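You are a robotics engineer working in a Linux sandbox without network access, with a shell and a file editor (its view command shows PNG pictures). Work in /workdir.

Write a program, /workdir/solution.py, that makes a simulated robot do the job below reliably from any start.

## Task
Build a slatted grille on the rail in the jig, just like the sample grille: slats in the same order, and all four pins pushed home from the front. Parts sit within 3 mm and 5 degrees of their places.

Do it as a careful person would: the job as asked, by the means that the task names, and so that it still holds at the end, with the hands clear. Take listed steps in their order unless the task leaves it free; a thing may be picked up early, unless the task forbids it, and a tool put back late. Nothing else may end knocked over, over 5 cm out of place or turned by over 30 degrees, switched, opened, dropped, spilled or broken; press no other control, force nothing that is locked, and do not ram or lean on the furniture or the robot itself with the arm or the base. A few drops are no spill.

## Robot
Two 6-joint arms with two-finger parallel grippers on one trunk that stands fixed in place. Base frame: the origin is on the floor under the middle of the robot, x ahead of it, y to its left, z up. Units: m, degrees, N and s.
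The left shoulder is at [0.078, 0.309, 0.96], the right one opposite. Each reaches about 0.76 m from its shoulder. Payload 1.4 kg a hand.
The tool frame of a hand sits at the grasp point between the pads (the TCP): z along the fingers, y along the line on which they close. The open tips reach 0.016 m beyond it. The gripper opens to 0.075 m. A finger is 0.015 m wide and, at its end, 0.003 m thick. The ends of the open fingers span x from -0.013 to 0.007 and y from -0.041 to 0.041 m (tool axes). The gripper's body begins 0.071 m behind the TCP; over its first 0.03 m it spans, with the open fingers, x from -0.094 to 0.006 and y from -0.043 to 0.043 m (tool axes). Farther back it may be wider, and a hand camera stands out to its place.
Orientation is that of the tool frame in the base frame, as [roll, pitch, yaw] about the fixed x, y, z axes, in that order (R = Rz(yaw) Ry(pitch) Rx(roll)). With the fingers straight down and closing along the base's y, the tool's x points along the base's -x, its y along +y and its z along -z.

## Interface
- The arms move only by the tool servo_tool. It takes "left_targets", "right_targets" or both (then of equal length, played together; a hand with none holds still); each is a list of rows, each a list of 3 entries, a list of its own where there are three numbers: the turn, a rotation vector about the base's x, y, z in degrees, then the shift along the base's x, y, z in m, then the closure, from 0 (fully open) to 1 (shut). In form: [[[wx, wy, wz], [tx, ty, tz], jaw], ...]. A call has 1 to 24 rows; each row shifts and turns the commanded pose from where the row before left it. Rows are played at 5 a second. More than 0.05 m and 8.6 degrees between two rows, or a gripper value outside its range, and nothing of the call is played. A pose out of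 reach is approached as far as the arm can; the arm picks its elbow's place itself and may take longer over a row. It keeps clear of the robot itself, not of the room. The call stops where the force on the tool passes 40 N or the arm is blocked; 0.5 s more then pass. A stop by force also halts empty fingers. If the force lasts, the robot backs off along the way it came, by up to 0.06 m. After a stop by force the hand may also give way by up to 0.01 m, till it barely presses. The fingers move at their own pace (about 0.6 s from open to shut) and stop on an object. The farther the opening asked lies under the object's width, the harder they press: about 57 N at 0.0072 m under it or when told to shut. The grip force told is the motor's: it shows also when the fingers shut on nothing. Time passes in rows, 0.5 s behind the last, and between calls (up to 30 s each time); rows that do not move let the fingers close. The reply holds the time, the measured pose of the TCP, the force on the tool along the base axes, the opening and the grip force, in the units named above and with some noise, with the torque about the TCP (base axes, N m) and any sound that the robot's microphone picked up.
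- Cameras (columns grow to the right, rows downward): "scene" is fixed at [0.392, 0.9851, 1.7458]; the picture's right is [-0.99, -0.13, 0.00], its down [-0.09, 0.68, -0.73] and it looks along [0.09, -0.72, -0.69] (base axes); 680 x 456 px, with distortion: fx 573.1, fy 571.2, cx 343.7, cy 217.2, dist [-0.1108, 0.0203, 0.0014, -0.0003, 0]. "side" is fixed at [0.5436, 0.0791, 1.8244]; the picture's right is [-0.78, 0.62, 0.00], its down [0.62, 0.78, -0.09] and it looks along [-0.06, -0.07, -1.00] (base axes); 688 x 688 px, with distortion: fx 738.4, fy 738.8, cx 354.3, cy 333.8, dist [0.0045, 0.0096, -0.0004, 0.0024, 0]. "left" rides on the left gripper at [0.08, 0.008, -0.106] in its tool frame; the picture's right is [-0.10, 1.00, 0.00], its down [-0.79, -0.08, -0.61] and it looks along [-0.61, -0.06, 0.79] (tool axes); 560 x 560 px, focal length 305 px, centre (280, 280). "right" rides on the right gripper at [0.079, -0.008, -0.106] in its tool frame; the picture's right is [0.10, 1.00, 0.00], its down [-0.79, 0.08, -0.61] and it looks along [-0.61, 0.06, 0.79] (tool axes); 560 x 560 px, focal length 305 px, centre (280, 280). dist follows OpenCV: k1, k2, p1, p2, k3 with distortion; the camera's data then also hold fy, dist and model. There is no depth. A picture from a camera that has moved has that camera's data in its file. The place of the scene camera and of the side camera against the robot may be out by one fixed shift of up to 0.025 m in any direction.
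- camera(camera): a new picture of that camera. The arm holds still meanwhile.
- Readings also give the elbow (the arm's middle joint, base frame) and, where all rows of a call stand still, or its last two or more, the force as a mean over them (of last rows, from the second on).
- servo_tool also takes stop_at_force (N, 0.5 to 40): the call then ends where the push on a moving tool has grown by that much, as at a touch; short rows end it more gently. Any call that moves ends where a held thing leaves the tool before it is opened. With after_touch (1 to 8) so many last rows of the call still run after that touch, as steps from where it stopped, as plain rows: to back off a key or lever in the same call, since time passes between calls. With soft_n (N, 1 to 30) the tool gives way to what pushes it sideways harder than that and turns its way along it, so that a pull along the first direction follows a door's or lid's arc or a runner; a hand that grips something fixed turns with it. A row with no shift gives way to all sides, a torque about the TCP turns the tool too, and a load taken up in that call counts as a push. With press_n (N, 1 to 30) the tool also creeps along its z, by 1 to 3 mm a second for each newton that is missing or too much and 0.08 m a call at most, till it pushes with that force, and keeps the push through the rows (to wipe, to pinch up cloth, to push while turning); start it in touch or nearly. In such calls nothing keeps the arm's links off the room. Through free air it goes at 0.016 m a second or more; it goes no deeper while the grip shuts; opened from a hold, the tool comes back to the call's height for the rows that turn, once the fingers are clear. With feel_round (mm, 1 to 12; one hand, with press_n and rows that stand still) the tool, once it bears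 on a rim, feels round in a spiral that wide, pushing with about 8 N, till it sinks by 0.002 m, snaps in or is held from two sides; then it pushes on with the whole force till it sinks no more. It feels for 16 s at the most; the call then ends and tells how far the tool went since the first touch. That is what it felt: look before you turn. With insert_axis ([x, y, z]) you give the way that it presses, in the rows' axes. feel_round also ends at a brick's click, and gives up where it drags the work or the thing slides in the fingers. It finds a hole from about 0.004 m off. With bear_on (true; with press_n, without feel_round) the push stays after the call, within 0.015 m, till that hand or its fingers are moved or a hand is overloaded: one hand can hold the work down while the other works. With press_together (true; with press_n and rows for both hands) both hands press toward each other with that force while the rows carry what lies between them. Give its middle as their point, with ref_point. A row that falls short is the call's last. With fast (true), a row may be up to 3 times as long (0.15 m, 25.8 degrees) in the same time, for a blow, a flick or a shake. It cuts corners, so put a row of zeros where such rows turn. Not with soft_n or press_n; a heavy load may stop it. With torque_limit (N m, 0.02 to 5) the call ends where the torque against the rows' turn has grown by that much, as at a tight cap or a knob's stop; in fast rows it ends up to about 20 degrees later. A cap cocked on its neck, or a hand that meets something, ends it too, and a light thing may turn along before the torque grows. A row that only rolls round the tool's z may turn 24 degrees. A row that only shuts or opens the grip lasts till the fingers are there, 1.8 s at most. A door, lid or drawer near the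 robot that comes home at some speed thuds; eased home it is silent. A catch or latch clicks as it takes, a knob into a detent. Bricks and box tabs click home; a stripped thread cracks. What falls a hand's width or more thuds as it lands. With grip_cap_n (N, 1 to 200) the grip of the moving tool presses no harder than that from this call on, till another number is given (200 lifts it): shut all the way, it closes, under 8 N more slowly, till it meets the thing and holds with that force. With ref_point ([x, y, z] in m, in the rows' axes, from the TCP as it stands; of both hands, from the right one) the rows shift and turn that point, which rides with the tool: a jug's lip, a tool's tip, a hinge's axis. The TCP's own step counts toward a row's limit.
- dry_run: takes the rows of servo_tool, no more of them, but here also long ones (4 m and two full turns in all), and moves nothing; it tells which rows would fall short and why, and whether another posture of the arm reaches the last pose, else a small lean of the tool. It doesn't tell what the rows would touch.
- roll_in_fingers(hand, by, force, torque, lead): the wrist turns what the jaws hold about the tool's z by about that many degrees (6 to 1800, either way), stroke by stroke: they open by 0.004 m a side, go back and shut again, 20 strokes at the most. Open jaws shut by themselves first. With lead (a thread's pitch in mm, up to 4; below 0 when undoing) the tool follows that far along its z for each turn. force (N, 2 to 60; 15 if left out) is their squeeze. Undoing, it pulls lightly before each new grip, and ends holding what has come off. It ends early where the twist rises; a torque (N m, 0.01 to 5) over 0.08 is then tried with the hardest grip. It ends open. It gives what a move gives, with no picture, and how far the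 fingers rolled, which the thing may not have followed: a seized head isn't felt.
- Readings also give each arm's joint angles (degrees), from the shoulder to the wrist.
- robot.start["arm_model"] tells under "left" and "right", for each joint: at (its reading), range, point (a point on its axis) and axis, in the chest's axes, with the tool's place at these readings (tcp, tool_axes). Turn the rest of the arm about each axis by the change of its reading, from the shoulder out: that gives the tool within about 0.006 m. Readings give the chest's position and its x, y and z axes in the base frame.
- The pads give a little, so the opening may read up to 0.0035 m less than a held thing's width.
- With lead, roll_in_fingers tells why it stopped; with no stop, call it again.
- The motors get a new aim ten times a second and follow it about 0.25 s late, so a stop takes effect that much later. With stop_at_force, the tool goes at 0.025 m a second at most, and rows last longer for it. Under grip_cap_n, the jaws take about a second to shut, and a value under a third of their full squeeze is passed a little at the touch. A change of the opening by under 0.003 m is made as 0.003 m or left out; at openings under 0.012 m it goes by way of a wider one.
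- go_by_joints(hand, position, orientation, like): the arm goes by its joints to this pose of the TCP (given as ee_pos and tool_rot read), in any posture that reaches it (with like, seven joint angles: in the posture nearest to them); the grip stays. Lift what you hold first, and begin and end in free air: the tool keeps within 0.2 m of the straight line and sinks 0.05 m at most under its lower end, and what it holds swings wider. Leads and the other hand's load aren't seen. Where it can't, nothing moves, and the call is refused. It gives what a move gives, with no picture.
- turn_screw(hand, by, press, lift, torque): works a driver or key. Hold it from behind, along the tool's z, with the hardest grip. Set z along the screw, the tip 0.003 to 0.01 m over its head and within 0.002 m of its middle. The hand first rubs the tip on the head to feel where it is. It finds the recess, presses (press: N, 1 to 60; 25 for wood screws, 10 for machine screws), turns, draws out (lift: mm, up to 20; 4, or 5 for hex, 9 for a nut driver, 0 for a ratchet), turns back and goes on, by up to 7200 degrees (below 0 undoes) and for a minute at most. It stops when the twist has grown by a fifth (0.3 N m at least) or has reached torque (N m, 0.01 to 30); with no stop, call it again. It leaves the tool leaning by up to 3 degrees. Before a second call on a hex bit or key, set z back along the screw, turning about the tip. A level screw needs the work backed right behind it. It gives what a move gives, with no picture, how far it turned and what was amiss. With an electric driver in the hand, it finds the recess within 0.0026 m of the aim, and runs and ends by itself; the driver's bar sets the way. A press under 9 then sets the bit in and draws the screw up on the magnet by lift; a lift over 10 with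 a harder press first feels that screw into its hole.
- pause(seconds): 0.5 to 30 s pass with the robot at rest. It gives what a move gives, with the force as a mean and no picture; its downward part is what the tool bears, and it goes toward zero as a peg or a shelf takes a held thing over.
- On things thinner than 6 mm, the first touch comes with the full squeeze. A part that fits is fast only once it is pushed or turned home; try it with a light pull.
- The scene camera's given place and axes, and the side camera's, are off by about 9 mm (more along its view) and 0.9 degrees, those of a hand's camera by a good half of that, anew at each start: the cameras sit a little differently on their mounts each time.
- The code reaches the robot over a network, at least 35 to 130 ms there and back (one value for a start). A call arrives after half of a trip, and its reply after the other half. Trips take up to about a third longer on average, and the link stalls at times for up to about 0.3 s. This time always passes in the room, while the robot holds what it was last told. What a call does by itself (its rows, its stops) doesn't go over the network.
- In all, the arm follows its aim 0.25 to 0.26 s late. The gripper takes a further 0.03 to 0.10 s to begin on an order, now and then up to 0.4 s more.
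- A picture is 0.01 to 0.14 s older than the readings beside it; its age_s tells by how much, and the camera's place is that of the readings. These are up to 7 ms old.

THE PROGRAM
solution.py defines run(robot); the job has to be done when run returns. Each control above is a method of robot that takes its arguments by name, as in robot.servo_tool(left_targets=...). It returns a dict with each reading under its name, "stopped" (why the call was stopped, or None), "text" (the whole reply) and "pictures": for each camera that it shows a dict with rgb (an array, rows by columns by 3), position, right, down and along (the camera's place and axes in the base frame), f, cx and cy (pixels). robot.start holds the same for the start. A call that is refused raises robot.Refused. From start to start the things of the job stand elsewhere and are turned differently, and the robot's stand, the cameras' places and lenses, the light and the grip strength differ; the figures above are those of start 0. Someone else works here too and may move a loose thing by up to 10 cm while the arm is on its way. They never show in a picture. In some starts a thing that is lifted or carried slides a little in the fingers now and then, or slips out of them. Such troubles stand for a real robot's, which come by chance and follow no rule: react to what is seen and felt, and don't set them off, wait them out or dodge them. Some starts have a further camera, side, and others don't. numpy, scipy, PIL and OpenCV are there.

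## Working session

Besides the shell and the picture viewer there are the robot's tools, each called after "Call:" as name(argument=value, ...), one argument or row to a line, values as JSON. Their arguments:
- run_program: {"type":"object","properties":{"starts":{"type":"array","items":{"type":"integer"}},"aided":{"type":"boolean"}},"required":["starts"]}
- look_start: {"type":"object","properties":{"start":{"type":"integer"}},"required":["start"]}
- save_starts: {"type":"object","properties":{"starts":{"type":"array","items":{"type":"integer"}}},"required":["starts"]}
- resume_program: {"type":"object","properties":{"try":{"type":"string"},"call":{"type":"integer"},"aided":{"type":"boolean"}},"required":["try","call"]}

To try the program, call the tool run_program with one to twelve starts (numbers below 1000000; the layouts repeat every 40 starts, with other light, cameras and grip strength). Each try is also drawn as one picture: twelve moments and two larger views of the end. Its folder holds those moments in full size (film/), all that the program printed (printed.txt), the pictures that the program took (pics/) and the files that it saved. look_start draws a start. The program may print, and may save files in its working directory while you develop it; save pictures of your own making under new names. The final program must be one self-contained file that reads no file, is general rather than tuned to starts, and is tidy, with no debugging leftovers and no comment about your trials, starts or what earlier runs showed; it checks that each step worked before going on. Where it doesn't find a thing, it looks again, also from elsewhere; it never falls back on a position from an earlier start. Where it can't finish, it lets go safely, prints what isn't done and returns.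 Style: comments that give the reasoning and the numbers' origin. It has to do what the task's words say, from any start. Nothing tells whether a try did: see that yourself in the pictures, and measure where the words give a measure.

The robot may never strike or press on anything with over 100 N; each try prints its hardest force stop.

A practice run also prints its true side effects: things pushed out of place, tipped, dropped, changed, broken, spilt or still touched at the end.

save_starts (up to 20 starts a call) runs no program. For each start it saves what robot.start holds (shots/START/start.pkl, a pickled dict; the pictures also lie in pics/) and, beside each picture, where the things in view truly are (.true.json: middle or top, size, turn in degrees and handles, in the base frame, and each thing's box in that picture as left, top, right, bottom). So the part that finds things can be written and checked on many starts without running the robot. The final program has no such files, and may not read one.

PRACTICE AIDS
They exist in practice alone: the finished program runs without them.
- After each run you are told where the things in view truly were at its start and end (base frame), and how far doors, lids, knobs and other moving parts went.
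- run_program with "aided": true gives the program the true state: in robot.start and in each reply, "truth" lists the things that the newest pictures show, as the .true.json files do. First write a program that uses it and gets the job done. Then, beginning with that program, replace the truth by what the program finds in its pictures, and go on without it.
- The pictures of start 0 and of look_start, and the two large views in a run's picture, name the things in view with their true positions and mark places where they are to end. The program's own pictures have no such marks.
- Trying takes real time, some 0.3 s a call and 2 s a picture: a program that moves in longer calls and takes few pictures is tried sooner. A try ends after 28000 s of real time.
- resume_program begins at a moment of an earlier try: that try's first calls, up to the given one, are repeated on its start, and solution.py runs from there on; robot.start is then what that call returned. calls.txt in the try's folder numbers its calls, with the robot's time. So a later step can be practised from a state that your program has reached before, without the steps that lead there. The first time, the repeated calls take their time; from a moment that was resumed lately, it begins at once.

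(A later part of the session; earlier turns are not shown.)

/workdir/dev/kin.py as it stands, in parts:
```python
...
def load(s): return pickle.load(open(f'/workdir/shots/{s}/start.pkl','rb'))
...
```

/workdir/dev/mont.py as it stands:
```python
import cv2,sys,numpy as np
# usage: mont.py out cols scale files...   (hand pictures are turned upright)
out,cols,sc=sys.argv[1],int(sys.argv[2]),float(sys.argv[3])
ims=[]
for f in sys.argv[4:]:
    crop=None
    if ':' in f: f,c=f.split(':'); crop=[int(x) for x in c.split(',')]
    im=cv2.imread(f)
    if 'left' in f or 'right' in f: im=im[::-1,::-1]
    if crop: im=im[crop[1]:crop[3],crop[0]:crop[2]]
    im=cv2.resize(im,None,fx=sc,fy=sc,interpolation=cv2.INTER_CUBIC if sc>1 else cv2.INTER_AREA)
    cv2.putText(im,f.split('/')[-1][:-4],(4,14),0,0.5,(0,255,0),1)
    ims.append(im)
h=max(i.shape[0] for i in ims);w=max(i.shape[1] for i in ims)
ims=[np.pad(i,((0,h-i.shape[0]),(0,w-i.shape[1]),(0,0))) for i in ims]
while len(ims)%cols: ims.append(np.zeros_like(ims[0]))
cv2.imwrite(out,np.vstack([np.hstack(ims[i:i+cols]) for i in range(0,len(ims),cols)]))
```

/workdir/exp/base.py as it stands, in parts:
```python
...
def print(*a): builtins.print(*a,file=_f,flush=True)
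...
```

View /workdir/start0/pics/000_scene.png

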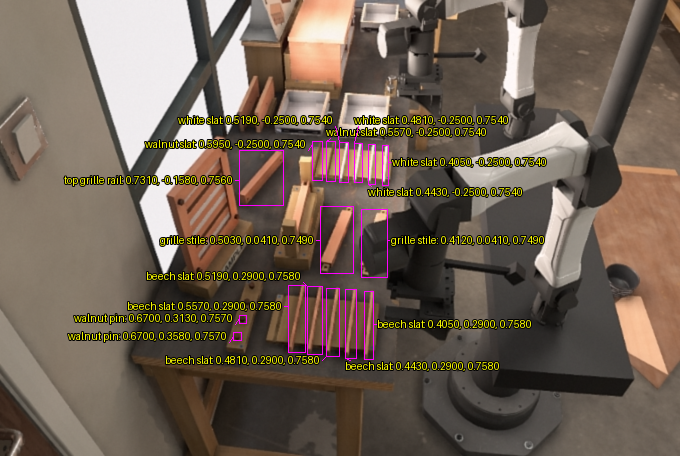

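```bash
cd /workdir && grep -v "opt " runs/011_start2/out.txt | cut -c1-200 | head -90; cat dev/summ.py; python3 -c "
import json;d=json.load(open('shots/2/pics/000_scene.true.json'));print(json.dumps(d)[:1800])" 2>/dev/null || ls shots/2 shots/2/pics
```

```text
[1]  mv l 1 t=1 err [ 0.  -1.1  0.1] [-0.  -0.  -0.2] F [-4.6, 1.2, -3.1] w 4.6 0.0  
[2]  mv r 1 t=3 err [ 0.1 -0.4  0. ] [-0.  -0.1 -0.2] F [-0.1, -0.3, 0.4] w 5.0 0.0  
[2] view left cost 5.3
[3]  mv l 13 t=6 err [ 0.6 -0.6 -0.1] [ 0.3  0.4 -0. ] F [1.2, 0.2, 0.3] w 4.6 0.1  
[4] spot jig 0.61 0.95 1.0 [ 0.44 -0.03  0.74]
[4] spot rack 0.85 0.94 1.0 [0.35 0.24 0.74]
[4] spot sample grille 0.75 0.97 0.78 [0.63 0.16 0.74]
[4]  pic l cam [-5.2  1.3  5.6 -0.   0.3 -0.3] F:0.84 F:0.86 ji:0.95 sagr:0.99 ra:0.96
[4] view right cost 3.5
[5]  mv r 22 t=12 err [ 0.2 -2.5 -2.4] [ 0.1  0.3 -0.3] F [-1.2, -6.0, -5.2] w 5.0 0.1  
[6] spot jig 0.69 0.86 0.97 [ 0.44 -0.    0.75]
[6] spot rack 0.53 0.83 0.71 [ 0.34 -0.27  0.73]
[6] spot sample grille 0.55 0.91 0.77 [0.63 0.19 0.76]
[6]  pic r cam [ 8.5 -5.5  9.5  1.3  3.9  0. ] F:0.97 F:0.97 ji:0.88 sagr:0.96 ra:0.82 ra:0.82
[6] view left cost 2.1
[7]  mv l 24 t=19 err [ 0.3 -0.4 -0.1] [-0.6 -0.2  0.3] F [-3.4, 4.0, -3.9] w 4.6 0.0  
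[8] spot rack 0.75 0.91 1.0 [0.34 0.23 0.74]
[8] spot pin block 0.91 0.9 0.87 [0.51 0.22 0.74]
[8] spot sample grille 0.66 0.96 0.95 [0.62 0.14 0.73]
[8]  pic l cam [-7.2 -8.1 -9.9  1.2  1.3 -0.9] F:0.85 F:0.88 ji:0.94 sagr:0.97 ra:0.94 pibl:0.93
[8] view right cost 4.5
[9]  mv r 7 t=23 err [-0.1  1.9 -1.4] [0.2 0.3 0.3] F [1.2, 1.7, 1.0] w 5.0 0.0  
[10] spot rack 0.73 0.92 1.0 [ 0.34 -0.3   0.74]
[10]  pic r cam [ 2.9  0.4 -1.4 -0.3 -0.3 -0.1] F:0.84 F:0.98 ji:0.95 sagr:0.92 ra:0.92
[10] view left cost 0.8
[11]  mv l 5 t=25 err [ 0.5 -0.9  1. ] [-0.4  0.1 -0.1] F [-4.8, 6.1, -4.8] w 4.6 0.0  
[12] spot rack 0.87 0.93 1.0 [0.35 0.24 0.74]
[12] spot pin block 0.82 0.91 0.91 [0.52 0.24 0.74]
[12] spot sample grille 0.62 0.97 0.83 [0.63 0.17 0.74]
[12]  pic l cam [-1.1  6.7  4.1 -1.  -0.5  1.1] F:0.92 F:0.97 ji:0.95 sagr:0.97 ra:0.95 pibl:0.94
[12] view right cost 1.6
[13]  mv r 7 t=29 err [-0.4  0.  -0.7] [0.2 0.2 0.1] F [2.7, 4.9, 2.8] w 5.0 0.0  
[14] view left cost 2.0
[15]  mv l 11 t=32 err [ 1.3 -0.9 -2.2] [ 0.3  0.3 -0. ] F [4.3, -1.1, 2.1] w 4.6 0.1  
[16]  pic l cam [-2.5 -9.1 -0.1  1.1 -0.2 -0.4] F:0.93 F:1.00 sagr:0.95
[16] sample [3, 1, 4, 1, 3, 1, 3, 1, 4, 1, 3] 0.60817957
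[16] view left cost 1.2
[17]  mv l 8 t=35 err [1.2 1.1 0.4] [ 0.1 -0.4  0.1] F [-2.5, 1.4, 0.7] w 4.6 0.1  
[18]  pic l cam [-1.4  0.2 -0.1  0.1 -0.4  0.5] F:0.93 F:0.95 sagr:0.95
[18] sample [3, 1, 4, 1, 3, 1, 3, 1, 4, 1, 3] 0.57729495
[18] view left cost 2.5
[19]  mv l 13 t=39 err [ 0.  -1.3  0.2] [ 0.2  0.3 -0.2] F [0.8, 0.4, 0.7] w 4.6 0.0  
[20]  pic l cam [ 2.5 -3.9  1.4  1.3  0.3  0.3] F:0.86 F:0.96 ji:0.96 sagr:0.90 ra:0.97 pibl:0.90
[20] view left cost 2.3
[21]  mv l 10 t=42 err [-1.1 -0.2 -1.3] [-0.3  0.   0.2] F [-1.0, 1.4, -1.6] w 4.6 0.1  
[22]  pic l cam [-3.6 -0.6 -2.7  0.6 -0.5 -0.5] F:0.96 F:0.94 sagr:0.89 ra:0.28 pibl:0.82
[22] part beech slat 0.75 [0.409 0.23  0.759]
[22] part beech slat 0.74 [0.257 0.237 0.759]
[22] part beech slat 0.63 [0.371 0.232 0.759]
[22] part beech slat 0.57 [0.295 0.235 0.759]
[22] part beech slat 0.48 [0.333 0.233 0.759]
[22] view right cost 1.6
[23]  mv r 17 t=46 err [ 1.6 -1.1  0.1] [-0.1 -0.5  0.4] F [-1.4, 0.1, 0.1] w 5.0 0.0  
[24]  pic r cam [ 0.  -5.7 -2.7  1.3 -0.2  0.5] F:0.92 F:0.96 ji:0.95 ra:0.97
[24] view right cost 1.1
[25]  mv r 14 t=50 err [ 1.3 -0.5  0.7] [ 0.  -0.2 -0.3] F [0.3, 1.9, -2.7] w 5.0 0.0  
[26]  pic r cam [-0.4 -3.6 -2.8  0.4 -0.2  0.5] F:0.97 F:0.89 ra:0.69
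[26] part white slat 0.72 [ 0.314 -0.309  0.754]
[26] part white slat 0.71 [ 0.276 -0.308  0.754]
[26] part white slat 0.66 [ 0.352 -0.31   0.754]
[26] part white slat 0.56 [ 0.238 -0.306  0.754]
[26] part walnut slat 0.55 [ 0.39  -0.312  0.754]
[26] part walnut slat 0.55 [ 0.428 -0.313  0.755]
[26] view left cost 1.6
[27]  mv l 13 t=54 err [-3.4 -0.9  0.7] [0.1 0.3 0.1] F [-5.6, 1.8, -1.8] w 4.6 0.0  
[28]  pic l cam [ 2.9 -1.4 -1.1 -0.1  0.2 -0.1] F:0.94 F:0.94 ji:0.94 sagr:0.87 ra:0.99 pibl:0.88 besl:1.00
[28] view left cost 1.3
[29]  mv l 13 t=58 err [-0.4 -2.2  0.8] [ 0.2 -0.1 -0.2] F [-2.8, -0.4, -0.2] w 4.6 0.2  
[30]  pic l cam [-1.9 -0.2 -0.7 -0.  -0.4 -0. ] F:0.84 F:0.98 ji:0.98 sagr:0.83 ra:0.99 pibl:0.99 besl:1.00
[30] part pin 0.91 [0.522 0.248 0.761]
[30] part pin 0.88 [0.523 0.293 0.761]
[30] part pin 0.87 [0.52  0.203 0.761]
[30] part pin 0.83 [0.519 0.159 0.761]
[30] view left cost 2.3
[31]  mv l 10 t=61 err [ 2.9 -0.3  1.6] [-0.3 -0.   0.4] F [-4.1, 1.4, -2.3] w 4.6 0.0  
[32]  pic l cam [ 0.6 -6.3 -4.1  0.3 -0.   0.4] F:0.90 F:0.95 ji:0.96 sagr:0.21 ra:0.86 ra:0.96 pibl:0.92 besl:0.99 besl:0.54 besl:0.99 besl:0.91 besl:0.99 whsl:0.98 whsl:1.00 whsl:0.98 whsl:0.95 wasl
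[32] view right cost 2.6
[33]  mv r 8 t=64 err [ 1.7 -1.   0.2] [ 0.1 -0.3 -0.1] F [-1.6, -3.4, -1.9] w 5.0 0.0  
[34]  pic r cam [-1.3  0.9  0.5 -0.1 -0.  -0.1] F:0.96 F:0.93 ji:0.94 sagr:0.93 ra:0.90 whsl:0.97 whsl:0.95 whsl:1.00 whsl:0.98 wasl:0.92 wasl:0.97
[34] part stile 0.96 [ 0.237 -0.083  0.749]
[34] part stile 0.95 [ 0.35  -0.022  0.75 ]
[34] view left cost 0.8
[35]  mv l 4 t=68 err [ 1.1  1.3 -1.4] [0.4 0.3 0.4] F [-2.3, 2.6, -1.4] w 4.6 0.0  
[36]  pic l cam [ 0.6 -1.3 -0.9  0.5 -0.3  0.5] F:0.93 F:0.97 ji:0.94 sagr:0.69 ra:0.90 ra:0.96 pibl:0.89 st:0.97 st:1.00 besl:0.99 besl:0.62 besl:0.97 besl:0.82 besl:0.94 whsl:0.99 whsl:1.00 whsl:1.0
[36] view right cost 1.9
[37]  mv r 5 t=71 err [-0.3  0.1  0. ] [-0.5 -0.1 -0.2] F [-0.5, 2.8, 0.9] w 5.0 0.1  
[38]  pic r cam [-0.3 -0.4  0.8  0.3  0.4 -0.2] F:0.95 F:0.91 ji:0.92 sagr:0.95 ra:0.71 pibl:0.63 st:0.92 st:0.97 besl:0.91 besl:0.99 pi:0.92 pi:0.81 pi:0.84
[38] view right cost 1.6
[39]  mv r 16 t=76 err [ 1.2  2.7 -0.9] [ 0.1 -0.6  0.1] F [2.3, 1.7, 1.2] w 5.0 0.1  
[40]  pic r cam [ 2.1 -0.5 -1.2  0.2  0.1 -0. ] F:0.98 F:0.95 ji:0.94 sagr:0.80 ra:0.85 st:0.99 st:0.95 whsl:0.99 whsl:1.00 whsl:1.00 whsl:0.99 wasl:0.87 wasl:0.96
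import json,glob,pickle,sys
def truth(s):
    th={}
    for f in glob.glob(f'/workdir/shots/{s}/pics/*.true.json'):
        for t in json.load(open(f))['things']:
            th[(t['name'],tuple(t.get('centre',t.get('top',[]))))]=t
    return list(th.values())
if __name__=='__main__':
  for s in range(40):
    th=truth(s)
    d=pickle.load(open(f'/workdir/shots/{s}/start.pkl','rb'))
    print('==',s,'chest',d['chest position'], d['chest axes'][0], 'L',d['left_ee_pos'],'R',d['right_ee_pos'])
    g={}
    for t in th: g.setdefault(t['name'],[]).append(t)
    if s>=int(sys.argv[1]): continue
    for n,l in g.items():
        l.sort(key=lambda t:t['centre'])
        print('  ',n,len(l),l[0]['size'],l[0]['foot_top_z'],[(t['centre'][0],t['centre'][1],int(t['yaw'])) for t in l])
{"time_s": 0.0, "things": [{"name": "grille stile", "centre": [0.251, -0.079, 0.749], "size": [0.026, 0.018, 0.223], "yaw": 10.0, "tilt": 90, "foot_top_z": [0.74, 0.758], "box": [254, 293, 356, 341]}, {"name": "grille stile", "centre": [0.363, -0.015, 0.749], "size": [0.026, 0.018, 0.223], "yaw": 6.0, "tilt": 90, "foot_top_z": [0.74, 0.758], "box": [266, 235, 328, 270]}, {"name": "white slat", "centre": [0.255, -0.3, 0.754], "size": [0.162, 0.006, 0.013], "yaw": -90.0, "tilt": 0, "foot_top_z": [0.748, 0.761], "box": [414, 362, 481, 403]}, {"name": "beech slat", "centre": [0.255, 0.24, 0.758], "size": [0.162, 0.006, 0.02], "yaw": -90.0, "tilt": 0, "foot_top_z": [0.748, 0.768], "box": [146, 218, 211, 259]}, {"name": "walnut slat", "centre": [0.407, -0.3, 0.754], "size": [0.162, 0.006, 0.013], "yaw": -90.0, "tilt": 0, "foot_top_z": [0.748, 0.761], "box": [447, 293, 516, 331]}, {"name": "beech slat", "centre": [0.293, 0.24, 0.758], "size": [0.162, 0.006, 0.02], "yaw": -90.0, "tilt": 0, "foot_top_z": [0.748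, 0.768], "box": [160, 206, 224, 247]}, {"name": "white slat", "centre": [0.293, -0.3, 0.754], "size": [0.162, 0.006, 0.013], "yaw": -90.0, "tilt": 0, "foot_top_z": [0.748, 0.761], "box": [417, 340, 490, 384]}, {"name": "beech slat", "centre": [0.331, 0.24, 0.758], "size": [0.162, 0.006, 0.02], "yaw": -90.0, "tilt": 0, "foot_top_z": [0.748, 0.768], "box": [173, 196, 237, 234]}, {"name": "white slat", "centre": [0.331, -0.3, 0.754], "size": [0.162, 0.006, 0.013], "yaw": -90.0, "tilt": 0, "foot_top_z": [0.748, 0.761], "box": [420, 321, 500, 366]}, {"name": "beech slat", "centre": [0.369, 0.24, 0.758], "size": [0.162, 0.006, 0.02], "yaw": -90.0, "tilt": 0, "foot_top_z": [0.748, 0.768], "box": [186, 184, 249, 222]}, {"name": "walnut slat", "centre": [0.445, -0.3, 0.754], "size
```

```bash
cd /workdir && cat > /tmp/a.py <<'E'
import pickle,glob,numpy as np
np.set_printoptions(precision=2,suppress=True,linewidth=200)
for f in sorted(glob.glob('/workdir/runs/011*/cp*.pkl')):
    st,cov,ex=pickle.load(open(f,'rb')); print(f)
    for a in st[:2]:
        s=a['state']; print(' off',np.degrees(s[0]),'sag',np.degrees(s[1]),'root',s[6,:3]*1e3,np.degrees(s[6,3:]),'mnt',s[7,:3]*1e3,np.degrees(s[7,3:]),'len',s[8]*1e3)
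    J=st[2]['state']; print(' jig',J[:3,3]*1e3,np.degrees(np.arctan2(J[1,0],J[0,0])))
E
python3 /tmp/a.py
```

```text
/workdir/runs/011_start2/cp55.pkl
 off [-1.57 -1.32 -1.47  1.38  0.17 -0.37] sag [-0.    0.15  0.22 -0.05 -0.43  0.  ] root [ 1.43  0.87 -2.4 ] [-0.11 -0.38 -0.45] mnt [-2.35  1.32  1.16] [-0.63  0.31 -0.27] len [-0.25 -1.16 -0.92  3.1   0.    0.  ]
 off [-1.74 -0.06  0.69  2.38 -0.44 -2.28] sag [-0.    0.08 -0.15  0.43  0.17  0.  ] root [-12.78   5.92  -6.43] [-0.12 -1.17 -0.49] mnt [2.28 1.49 3.29] [-0.03 -0.49  0.51] len [-0.07 -0.58 -1.23  0.26  0.   -0.08]
 jig [432.9  -40.74 740.  ] -2.1082482810813263
/workdir/runs/011_start28/cp46.pkl
 off [ 0.69 -1.45 -0.51  3.5   1.53  0.01] sag [-0.    0.19  0.15  0.32 -0.14 -0.  ] root [ 6.36 -1.51 -1.7 ] [ 0.2  -0.69  0.2 ] mnt [-0.61 -0.63 -7.94] [-0.22 -0.17 -0.55] len [-2.87 -2.56 -0.65  2.88  0.    0.86]
 off [ 1.28  0.81 -0.05 -0.33 -0.13  0.22] sag [-0.    0.03  0.06  0.48  0.28  0.  ] root [ 0.36 -0.85  0.48] [ 0.38 -0.9   0.36] mnt [ 3.52  1.71 -0.93] [-0.   -0.73  0.16] len [-0.01 -0.24 -1.1  -0.15  0.    0.  ]
 jig [587.38  84.24 740.  ] 1.4935044307215823
/workdir/runs/011_start5/cp53.pkl
 off [ 0.28 -0.25  0.14 -0.38 -1.8   0.6 ] sag [ 0.    0.02  0.06  0.28 -0.03  0.  ] root [-4.7  -0.73 -1.99] [ 0.06 -0.38  0.08] mnt [-2.68  4.78 -6.64] [ 0.16 -0.71  0.85] len [-1.63  0.82  1.04  1.11  0.    0.  ]
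 off [ 0.01  0.81  0.29 -0.32 -0.82 -1.23] sag [-0.    0.05  0.05  0.75 -0.06  0.  ] root [-5.48  1.66  1.09] [ 0.22 -1.36  0.  ] mnt [-0.45  5.4  -0.71] [-0.71 -0.9   0.99] len [-0.47 -1.01 -0.48 -1.6   0.    0.08]
 jig [588.29  17.15 740.  ] -0.28916258597890204
```

```bash
cd /workdir && ls runs/011_start2 runs/011_start2/film | head -60 | tr '\n' ' '; python3 dev/mont.py dev/a.png 2 0.6 runs/011_start2/o0016.jpg runs/011_start2/o0034.jpg runs/011_start2/o0030.jpg runs/011_start2/o0040.jpg
```

```text
runs/011_start2: calls.txt cp55.pkl film film.png o0004.jpg o0006.jpg o0008.jpg o0010.jpg o0012.jpg o0016.jpg o0018.jpg o0020.jpg o0022.jpg o0024.jpg o0026.jpg o0028.jpg o0030.jpg o0032.jpg o0034.jpg o0036.jpg o0038.jpg o0040.jpg o0043.jpg o0045.jpg o0047.jpg o0049.jpg o0051.jpg o0053.jpg o0055.jpg out.txt pics printed.txt rec.pkl solution.py  runs/011_start2/film: 00_0s.png 01_6s.png 02_19s.png 03_25s.png 04_39s.png 05_46s.png 06_61s.png 07_68s.png 08_82s.png 09_87s.png 10_101s.png 11_103s.png 
```

View /workdir/dev/a.png

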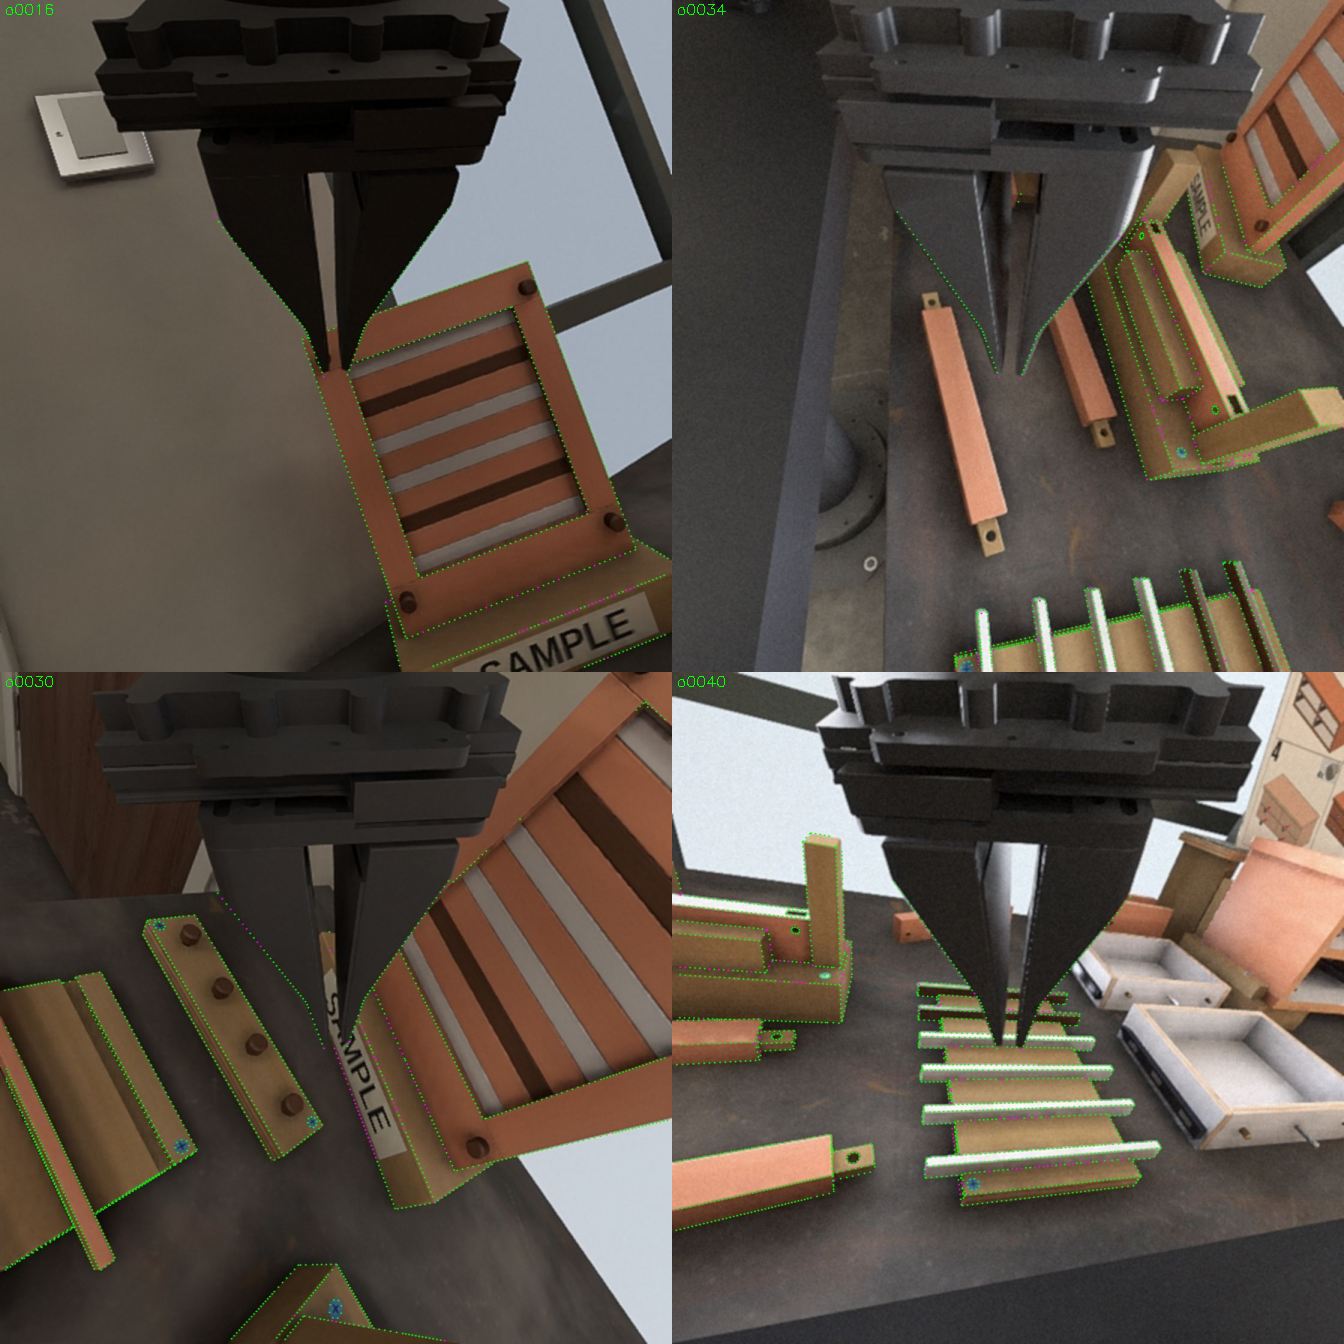

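```bash
cd /workdir && cat exp/e3.py dev/ctl.py; ls runs/00[678]*/ | head -40 | tr '\n' ' '; cut -c1-170 runs/008_start2/out.txt 2>/dev/null | head -50; head -5 runs/011_start2/calls.txt | cut -c1-200
```

```text
def run(robot):
    b=Bot(robot); rng=np.random.default_rng(1); h='right'; K=b.K[h]; rec=[]
    def note(tag,qc):
        rec.append((tag,b.r['time_s'],qc,K.ik(*b.pose(h),b.q(h))[0],np.r_[b.r[h+'_wrist_force'],b.r[h+'_moment']],b.pose(h),b.cmd[h]))
    def play(qs,tag):
        p,R=b.cmd[h];rw=[]
        for q in qs:
            p1,R1=K.fk(q);rw.append([np.degrees(Rot.from_matrix(R1@R.T).as_rotvec()).tolist(),(p1-p).tolist(),b.jaw[h]]);p,R=p1,R1
        b.rows(h,rw);note(tag,qs[-1])
    b.go(h,np.array([.5,-.1,1.0])-b.o,ori(60))
    q0=K.ik(*b.cmd[h],b.q(h))[0];note('hold',q0)
    for i in range(12): play([q0],'hold')
    for a in list(np.arange(.1,1.55,.1))+list(np.arange(1.4,-.55,-.1)): play([q0+np.radians(a)],'ramp')
    for i in range(4): play([q0+np.radians(-.5)]*10,'hold')
    for k,(amp,n,per) in enumerate([(0,12,1),(.5,12,1),(1,12,1),(.25,12,1),(.5,12,2),(1,22,1)]):
        for rep in range(6):
            q1=q0+np.radians(rng.uniform(-2,2,6));play([q1],'step')
            A=np.radians(amp)*np.linspace(1,0,n)*(-1)**np.arange(n)
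            play([q1+a*np.array([1,1,-1,1,1,1]) for a in np.repeat(A,per)],f'dith{k}')
            play([q1],f'after{k}')
    pickle.dump((rec,robot.start['arm_model']),open('rec.pkl','wb'))
from kin import *
import sys,glob
np.set_printoptions(precision=2,suppress=True,linewidth=170,floatmode='fixed',sign=' ')
rec,_=pickle.load(open(sorted(glob.glob('/workdir/runs/*/rec.pkl'))[-1],'rb'));K=Kin(load(17),'right');q0=rec[0][2];G={}
for tag,t,qc,q,w,P,C in rec:
    if tag in('hold','ramp'): print(tag,t,round(np.degrees(qc-q0)[0],1),np.degrees(q-qc),K.jac(q)[2].T@w)
    else: G.setdefault(tag,[]).append(np.r_[np.degrees(q-qc),(P[0]-C[0])*1e3])
for k in sorted(G): print(k,np.mean(G[k],0)[6:],np.std(G[k],0))
runs/006_start17/: calls.txt film film.png out.txt pics printed.txt solution.py  runs/007_start17/: calls.txt film film.png out.txt pics printed.txt rec.pkl solution.py  runs/008_start2/: calls.txt film film.png o0004.jpg o0006.jpg o0008.jpg o0010.jpg o0012.jpg o0014.jpg out.txt pics printed.txt rec.pkl solution.py [0] /workdir/runs/008_start2 True
[1]  mv l 1 t=1 err [-0.1 -0.3 -0. ] [-0.  -0.  -0.1] F [-0.2, -0.6, -0.5] w 8.7 0.0  
[2]  mv r 1 t=3 err [ 0.1 -0.4  0. ] [-0.  -0.1 -0.2] F [0.2, -0.1, -0.4] w 8.9 0.1  
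[2] view left cost 1.0
[3]  mv l 21 t=8 err [-2.2  0.8 -1. ] [-0.1  0.2  0.1] F [7.1, 0.1, 3.0] w 8.7 0.1  
[4] spot jig 0.55 0.93 [ 0.4426 -0.0344] 1.0
[4] spot jig 0.46 0.32 [ 0.444  -0.0974] 0.9
[4] spot jig 0.34 0.2 [0.5894 0.183 ] 1.0
[4] spot sample grille 0.52 0.95 [0.6284 0.1576] 0.77
[4] spot sample grille 0.42 0.63 [0.7154 0.2804] 0.78
[4] spot sample grille 0.41 0.82 [0.75  0.237] 0.65
[4] spot rack 0.5 0.45 [0.411  0.2926] 1.0
[4] spot rack 0.32 0.24 [0.2864 0.243 ] 1.0
[4] spot rack 0.31 0.34 [0.3014 0.177 ] 1.0
[4] spot pin block 0.72 0.9 [0.5266 0.2356] 1.0
[4] spot pin block 0.53 0.16 [0.5206 0.162 ] 1.0
[4] spot pin block 0.48 0.49 [0.39   0.2416] 1.0
[4]  pic l cam [ 1.1  3.4  3.2 -0.5  0.4  0.3] F:0.93 F:0.95 ji:0.94 sagr:0.97 pibl:0.94
[4] view right cost 0.7
[5]  mv r 10 t=12 err [ 0.  -1.5  0.5] [-0.5  0.3 -0.1] F [-3.1, -0.7, -0.8] w 8.9 0.0  
[6] spot jig 0.6 0.92 [ 0.459 -0.021] 0.94
[6] spot jig 0.48 0.33 [0.462 0.039] 0.75
[6] spot jig 0.28 0.18 [ 0.39   -0.2894] 1.0
[6] spot sample grille 0.53 0.72 [0.681 0.177] 0.34
[6] spot sample grille 0.46 0.42 [0.7064 0.1516] 0.4
[6] spot sample grille 0.42 0.19 [ 0.3586 -0.0014] 0.58
[6] spot rack 0.59 0.64 [ 0.39  -0.294] 1.0
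[6] spot rack 0.58 0.46 [ 0.459  -0.2956] 1.0
[6] spot rack 0.56 0.56 [ 0.3314 -0.2926] 1.0
[6] spot pin block 0.7 0.47 [0.6554 0.1694] 0.79
[6] spot pin block 0.68 0.53 [0.675  0.2236] 0.58
[6] spot pin block 0.64 0.52 [0.651  0.1574] 0.8
[6]  pic r cam [-6.1 -4.1  7.5 -0.3 -1.7 -1.5] F:1.00 F:1.00 ji:0.93 sagr:0.92 ra:0.54 pibl:0.66
[6] view left cost 1.0
[7]  mv l 7 t=15 err [ 0.1 -1.7 -2.9] [-0.2  0.3  0. ] F [0.4, -0.9, -2.6] w 8.7 0.0  
[8] spot jig 0.42 0.2 [0.294 0.195] 0.55
[8] spot jig 0.35 0.18 [0.3916 0.2024] 0.81
[8] spot jig 0.3 0.28 [0.618  0.1636] 1.0
[8] spot sample grille 0.59 0.95 [0.63  0.171] 0.96
[8] spot sample grille 0.46 0.51 [0.6946 0.273 ] 1.0
[8] spot sample grille 0.41 0.28 [0.681 0.069] 0.85
[8] spot rack 0.8 0.82 [0.3526 0.249 ] 0.91
[8] spot rack 0.63 0.33 [0.306 0.198] 0.58
[8] spot rack 0.57 0.54 [0.423  0.2506] 1.0
[8] spot pin block 0.82 0.88 [0.5264 0.2474] 1.0
[8] spot pin block 0.74 0.82 [0.525 0.24 ] 1.0
[8] spot pin block 0.72 0.58 [0.4576 0.081 ] 0.51
[8]  pic l cam [10.  -7.  -6.5  0.   0.3 -1. ] F:0.92 F:0.95 ji:0.97 sagr:0.95 ra:0.82 pibl:0.91
[8] view right cost 12.7
[9]  mv r 12 t=19 err [ 0.7 -0.  -1.7] [-0.  -0.  -0.1] F [-2.6, -1.3, -2.6] w 8.9 0.0  
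1 1.4 s servo_tool
2 2.6 s servo_tool
3 5.9 s servo_tool
4 6.0 s camera
5 12.3 s servo_tool
```

```bash
cd /workdir/dev && sed -i "s#sorted(glob.glob('/workdir/runs/\*/rec.pkl'))\[-1\]#'/workdir/runs/007_start17/rec.pkl'#" ctl.py && python3 ctl.py | awk 'NR%1==0' | cut -c1-130
```

```text
hold 2.5 0.0 [ 0.03 -0.31 -0.12  0.24 -0.19  0.13] [-0.10 -1.44 -1.21 -0.41  0.07 -0.00]
hold 3.3 0.0 [-0.01 -0.35 -0.11  0.14 -0.21  0.15] [ 0.25 -0.21 -0.33 -0.18 -0.13  0.04]
hold 4.2 0.0 [ 0.00 -0.33 -0.12  0.14 -0.20  0.16] [ 0.20 -0.28 -0.09  0.02 -0.02 -0.01]
hold 5.0 0.0 [ 0.05 -0.32 -0.16  0.21 -0.07  0.20] [ 0.09 -0.53 -0.68 -0.32 -0.05  0.00]
hold 5.8 0.0 [ 0.02 -0.34 -0.10  0.13 -0.18  0.12] [-0.01 -0.43 -0.30 -0.10  0.03 -0.01]
hold 6.6 0.0 [ 0.02 -0.34 -0.10  0.13 -0.18  0.12] [-0.16 -0.74 -0.69 -0.26  0.08 -0.03]
hold 7.4 0.0 [ 0.02 -0.33 -0.08  0.11 -0.18  0.12] [-0.19  0.26  0.32  0.18  0.03 -0.03]
hold 8.2 0.0 [ 0.02 -0.33 -0.08  0.11 -0.18  0.12] [-0.23 -0.25 -0.28 -0.12  0.05 -0.03]
hold 9.1 0.0 [ 0.00 -0.30 -0.20  0.29 -0.22  0.16] [-0.28 -0.91 -0.81 -0.32  0.15 -0.01]
hold 9.9 0.0 [ 0.01 -0.31 -0.16  0.27 -0.21  0.16] [-0.02 -0.58 -0.54 -0.21  0.03  0.02]
hold 10.7 0.0 [ 0.01 -0.31 -0.16  0.27 -0.21  0.16] [ 0.06 -0.80 -0.66 -0.25  0.04  0.02]
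hold 11.5 0.0 [ 0.01 -0.30 -0.14  0.25 -0.21  0.16] [ 0.04 -0.58 -0.52 -0.20  0.00 -0.01]
hold 12.3 0.0 [ 0.01 -0.30 -0.14  0.25 -0.21  0.16] [ 0.32 -0.18 -0.16 -0.06 -0.12  0.01]
ramp 13.1 0.1 [-0.08 -0.40 -0.04 -0.17 -0.28  0.02] [-0.17 -0.27 -0.32 -0.13  0.03 -0.00]
ramp 14.0 0.2 [-0.13 -0.38  0.39 -0.46 -0.44  0.11] [-0.95  0.95  2.97  1.75  0.55 -0.24]
ramp 14.8 0.3 [-0.09 -0.29  0.21 -0.43 -0.19 -0.11] [-0.84 -0.03  0.30  0.20  0.29 -0.10]
ramp 15.6 0.4 [-0.17 -0.42  0.22 -0.59 -0.27 -0.20] [-0.47 -0.48 -0.75 -0.38  0.17 -0.04]
ramp 16.4 0.5 [-0.22 -0.50  0.59 -0.25 -0.38 -0.26] [-0.56  0.44  1.33  0.71  0.29  0.01]
ramp 17.2 0.6 [-0.22 -0.59  0.52 -0.47 -0.37 -0.29] [ 0.23 -0.49 -0.75 -0.35 -0.09  0.02]
ramp 18.1 0.7 [-0.24 -0.42  0.35 -0.10 -0.27 -0.10] [ 0.43 -0.82 -1.46 -0.74 -0.12  0.08]
ramp 18.9 0.8 [-0.21 -0.42  0.23 -0.13 -0.27 -0.11] [-1.01  0.69  2.52  1.51  0.55 -0.15]
ramp 19.8 0.9 [-0.23 -0.58  0.18 -0.23 -0.39 -0.22] [-0.13  0.04  0.06  0.05  0.05 -0.06]
ramp 20.6 1.0 [-0.27 -0.55  0.36 -0.45 -0.38 -0.28] [-0.26 -0.25 -0.31 -0.14  0.09 -0.07]
ramp 21.4 1.1 [-0.33 -0.50  0.29 -0.51 -0.49 -0.36] [ 0.29 -0.29 -1.49 -0.88 -0.21  0.01]
ramp 22.2 1.2 [-0.19 -0.45  0.20 -0.58 -0.44 -0.19] [-1.22  0.41  1.97  1.24  0.46 -0.25]
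ramp 23.0 1.3 [-0.02 -0.53  0.44 -0.59 -0.31  0.00] [-0.08 -0.41 -0.39 -0.14  0.02 -0.06]
ramp 23.9 1.4 [-0.11 -0.41  0.35 -0.07 -0.36  0.01] [-0.97  1.11  2.55  1.43  0.37 -0.20]
ramp 24.7 1.5 [-0.23 -0.57  0.28 -0.19 -0.57 -0.12] [-0.13 -0.06 -0.11 -0.04  0.04 -0.06]
ramp 25.5 1.4 [-0.21 -0.49  0.30 -0.01 -0.53 -0.08] [-0.05  0.95  1.47  0.72 -0.02 -0.02]
ramp 26.3 1.3 [-0.15 -0.30  0.30  0.12 -0.37  0.01] [-0.74  0.67  1.72  1.01  0.33 -0.14]
ramp 27.1 1.2 [ 0.02 -0.22  0.46 -0.27 -0.22  0.12] [-0.57  0.48  1.42  0.84  0.22 -0.14]
ramp 27.9 1.1 [-0.04 -0.13  0.51 -0.13 -0.18  0.17] [-0.42  0.30  0.54  0.30  0.16 -0.06]
ramp 28.7 1.0 [ 0.01  0.03  0.45 -0.06 -0.11  0.30] [-0.83  0.78  1.35  0.71  0.26 -0.10]
ramp 29.6 0.9 [-0.01  0.03  0.15 -0.17  0.01  0.29] [ 0.99 -0.19 -2.08 -1.35 -0.44  0.24]
ramp 30.5 0.8 [ 0.01  0.16  0.23 -0.10  0.04  0.33] [-0.15  0.17 -0.02 -0.07  0.05  0.03]
ramp 31.3 0.7 [ 0.15  0.23  0.18  0.09  0.19  0.46] [-0.13  0.66  1.51  0.83  0.08 -0.04]
ramp 32.1 0.6 [ 0.05  0.27  0.23  0.16  0.00  0.18] [ 0.16  0.74  0.28  0.01 -0.15  0.08]
ramp 32.9 0.5 [ 0.16  0.20  0.33 -0.12  0.19  0.30] [ 0.25  0.15 -0.35 -0.28 -0.12  0.06]
ramp 33.7 0.4 [ 0.23  0.29  0.32  0.09  0.27  0.38] [ 0.01  1.70  2.45  1.19 -0.02 -0.01]
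ramp 34.5 0.3 [ 0.19  0.16  0.28 -0.04  0.33  0.44] [ 0.38 -0.06 -0.67 -0.45 -0.19  0.08]
ramp 35.4 0.2 [ 0.27  0.28  0.31  0.11  0.42  0.48] [ 0.20  0.38  0.84  0.45 -0.02  0.03]
ramp 36.2 0.1 [ 0.22  0.16  0.33 -0.25  0.08  0.16] [ 0.77  0.32 -2.02 -1.41 -0.62  0.15]
ramp 37.0 0.0 [ 0.06  0.38  0.14  0.15  0.21  0.24] [-0.24  0.45  0.60  0.28  0.05  0.03]
ramp 37.8 -0.1 [ 0.21  0.27  0.29 -0.31  0.28  0.28] [ 0.48 -0.15 -1.11 -0.69 -0.23  0.08]
ramp 38.6 -0.2 [ 0.16  0.41  0.32 -0.19  0.35  0.30] [ 0.12  0.49  0.41  0.15 -0.07  0.04]
ramp 39.6 -0.3 [ 0.32  0.34  0.27 -0.18  0.30  0.24] [-0.95  1.16  2.68  1.50  0.36 -0.18]
ramp 40.5 -0.4 [ 0.13  0.43  0.14  0.11  0.26  0.17] [ 0.02  1.10  1.04  0.41 -0.09  0.06]
ramp 41.3 -0.5 [ 0.18  0.39  0.30 -0.27  0.48  0.34] [ 0.47 -0.07 -0.43 -0.27 -0.20  0.07]
hold 43.9 -0.5 [ 0.18  0.39  0.30 -0.27  0.48  0.34] [ 0.45 -0.18 -0.33 -0.17 -0.14  0.06]
hold 46.5 -0.5 [ 0.18  0.39  0.30 -0.27  0.48  0.34] [ 0.23  0.04 -0.53 -0.36 -0.15  0.04]
hold 49.1 -0.5 [ 0.18  0.39  0.28 -0.24  0.48  0.34] [ 0.37  0.11 -0.20 -0.16 -0.19  0.06]
hold 51.7 -0.5 [ 0.17  0.37  0.28 -0.23  0.47  0.33] [ 0.28  0.41  0.09 -0.04 -0.18  0.06]
after0 [-0.75 -1.34 -0.80] [ 0.10  0.35  0.13  0.19  0.33  0.11  0.42  1.60  2.42]
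after1 [-0.06 -0.60 -1.29] [ 0.08  0.16  0.11  0.18  0.13  0.12  0.59  0.69  0.51]
after2 [ 0.13 -0.39 -0.98] [ 0.05  0.07  0.11  0.10  0.08  0.12  0.31  0.45  0.57]
after3 [ 0.28 -0.31 -0.79] [ 0.07  0.16  0.20  0.14  0.14  0.12  0.56  0.56  2.53]
after4 [ 0.30 -0.50 -0.85] [ 0.06  0.17  0.20  0.12  0.10  0.11  0.63  0.21  1.20]
after5 [ 0.76 -0.41 -0.40] [ 0.11  0.09  0.11  0.11  0.20  0.13  0.54  0.56  0.33]
dith0 [-0.75 -1.34 -0.82] [ 0.10  0.35  0.14  0.19  0.33  0.11  0.42  1.63  2.40]
dith1 [-0.08 -0.60 -1.30] [ 0.08  0.16  0.12  0.17  0.13  0.12  0.62  0.69  0.49]
dith2 [ 0.13 -0.44 -0.94] [ 0.06  0.09  0.12  0.11  0.11  0.13  0.33  0.42  0.59]
dith3 [ 0.28 -0.31 -0.77] [ 0.06  0.16  0.21  0.14  0.13  0.11  0.56  0.56  2.57]
dith4 [ 0.30 -0.50 -0.87] [ 0.06  0.17  0.20  0.12  0.10  0.11  0.63  0.21  1.20]
dith5 [ 0.75 -0.41 -0.40] [ 0.10  0.08  0.11  0.13  0.19  0.13  0.54  0.56  0.33]
step [ 0.19 -0.44 -0.55] [ 0.16  0.36  0.38  0.26  0.32  0.19  1.11  1.68  3.72]
```

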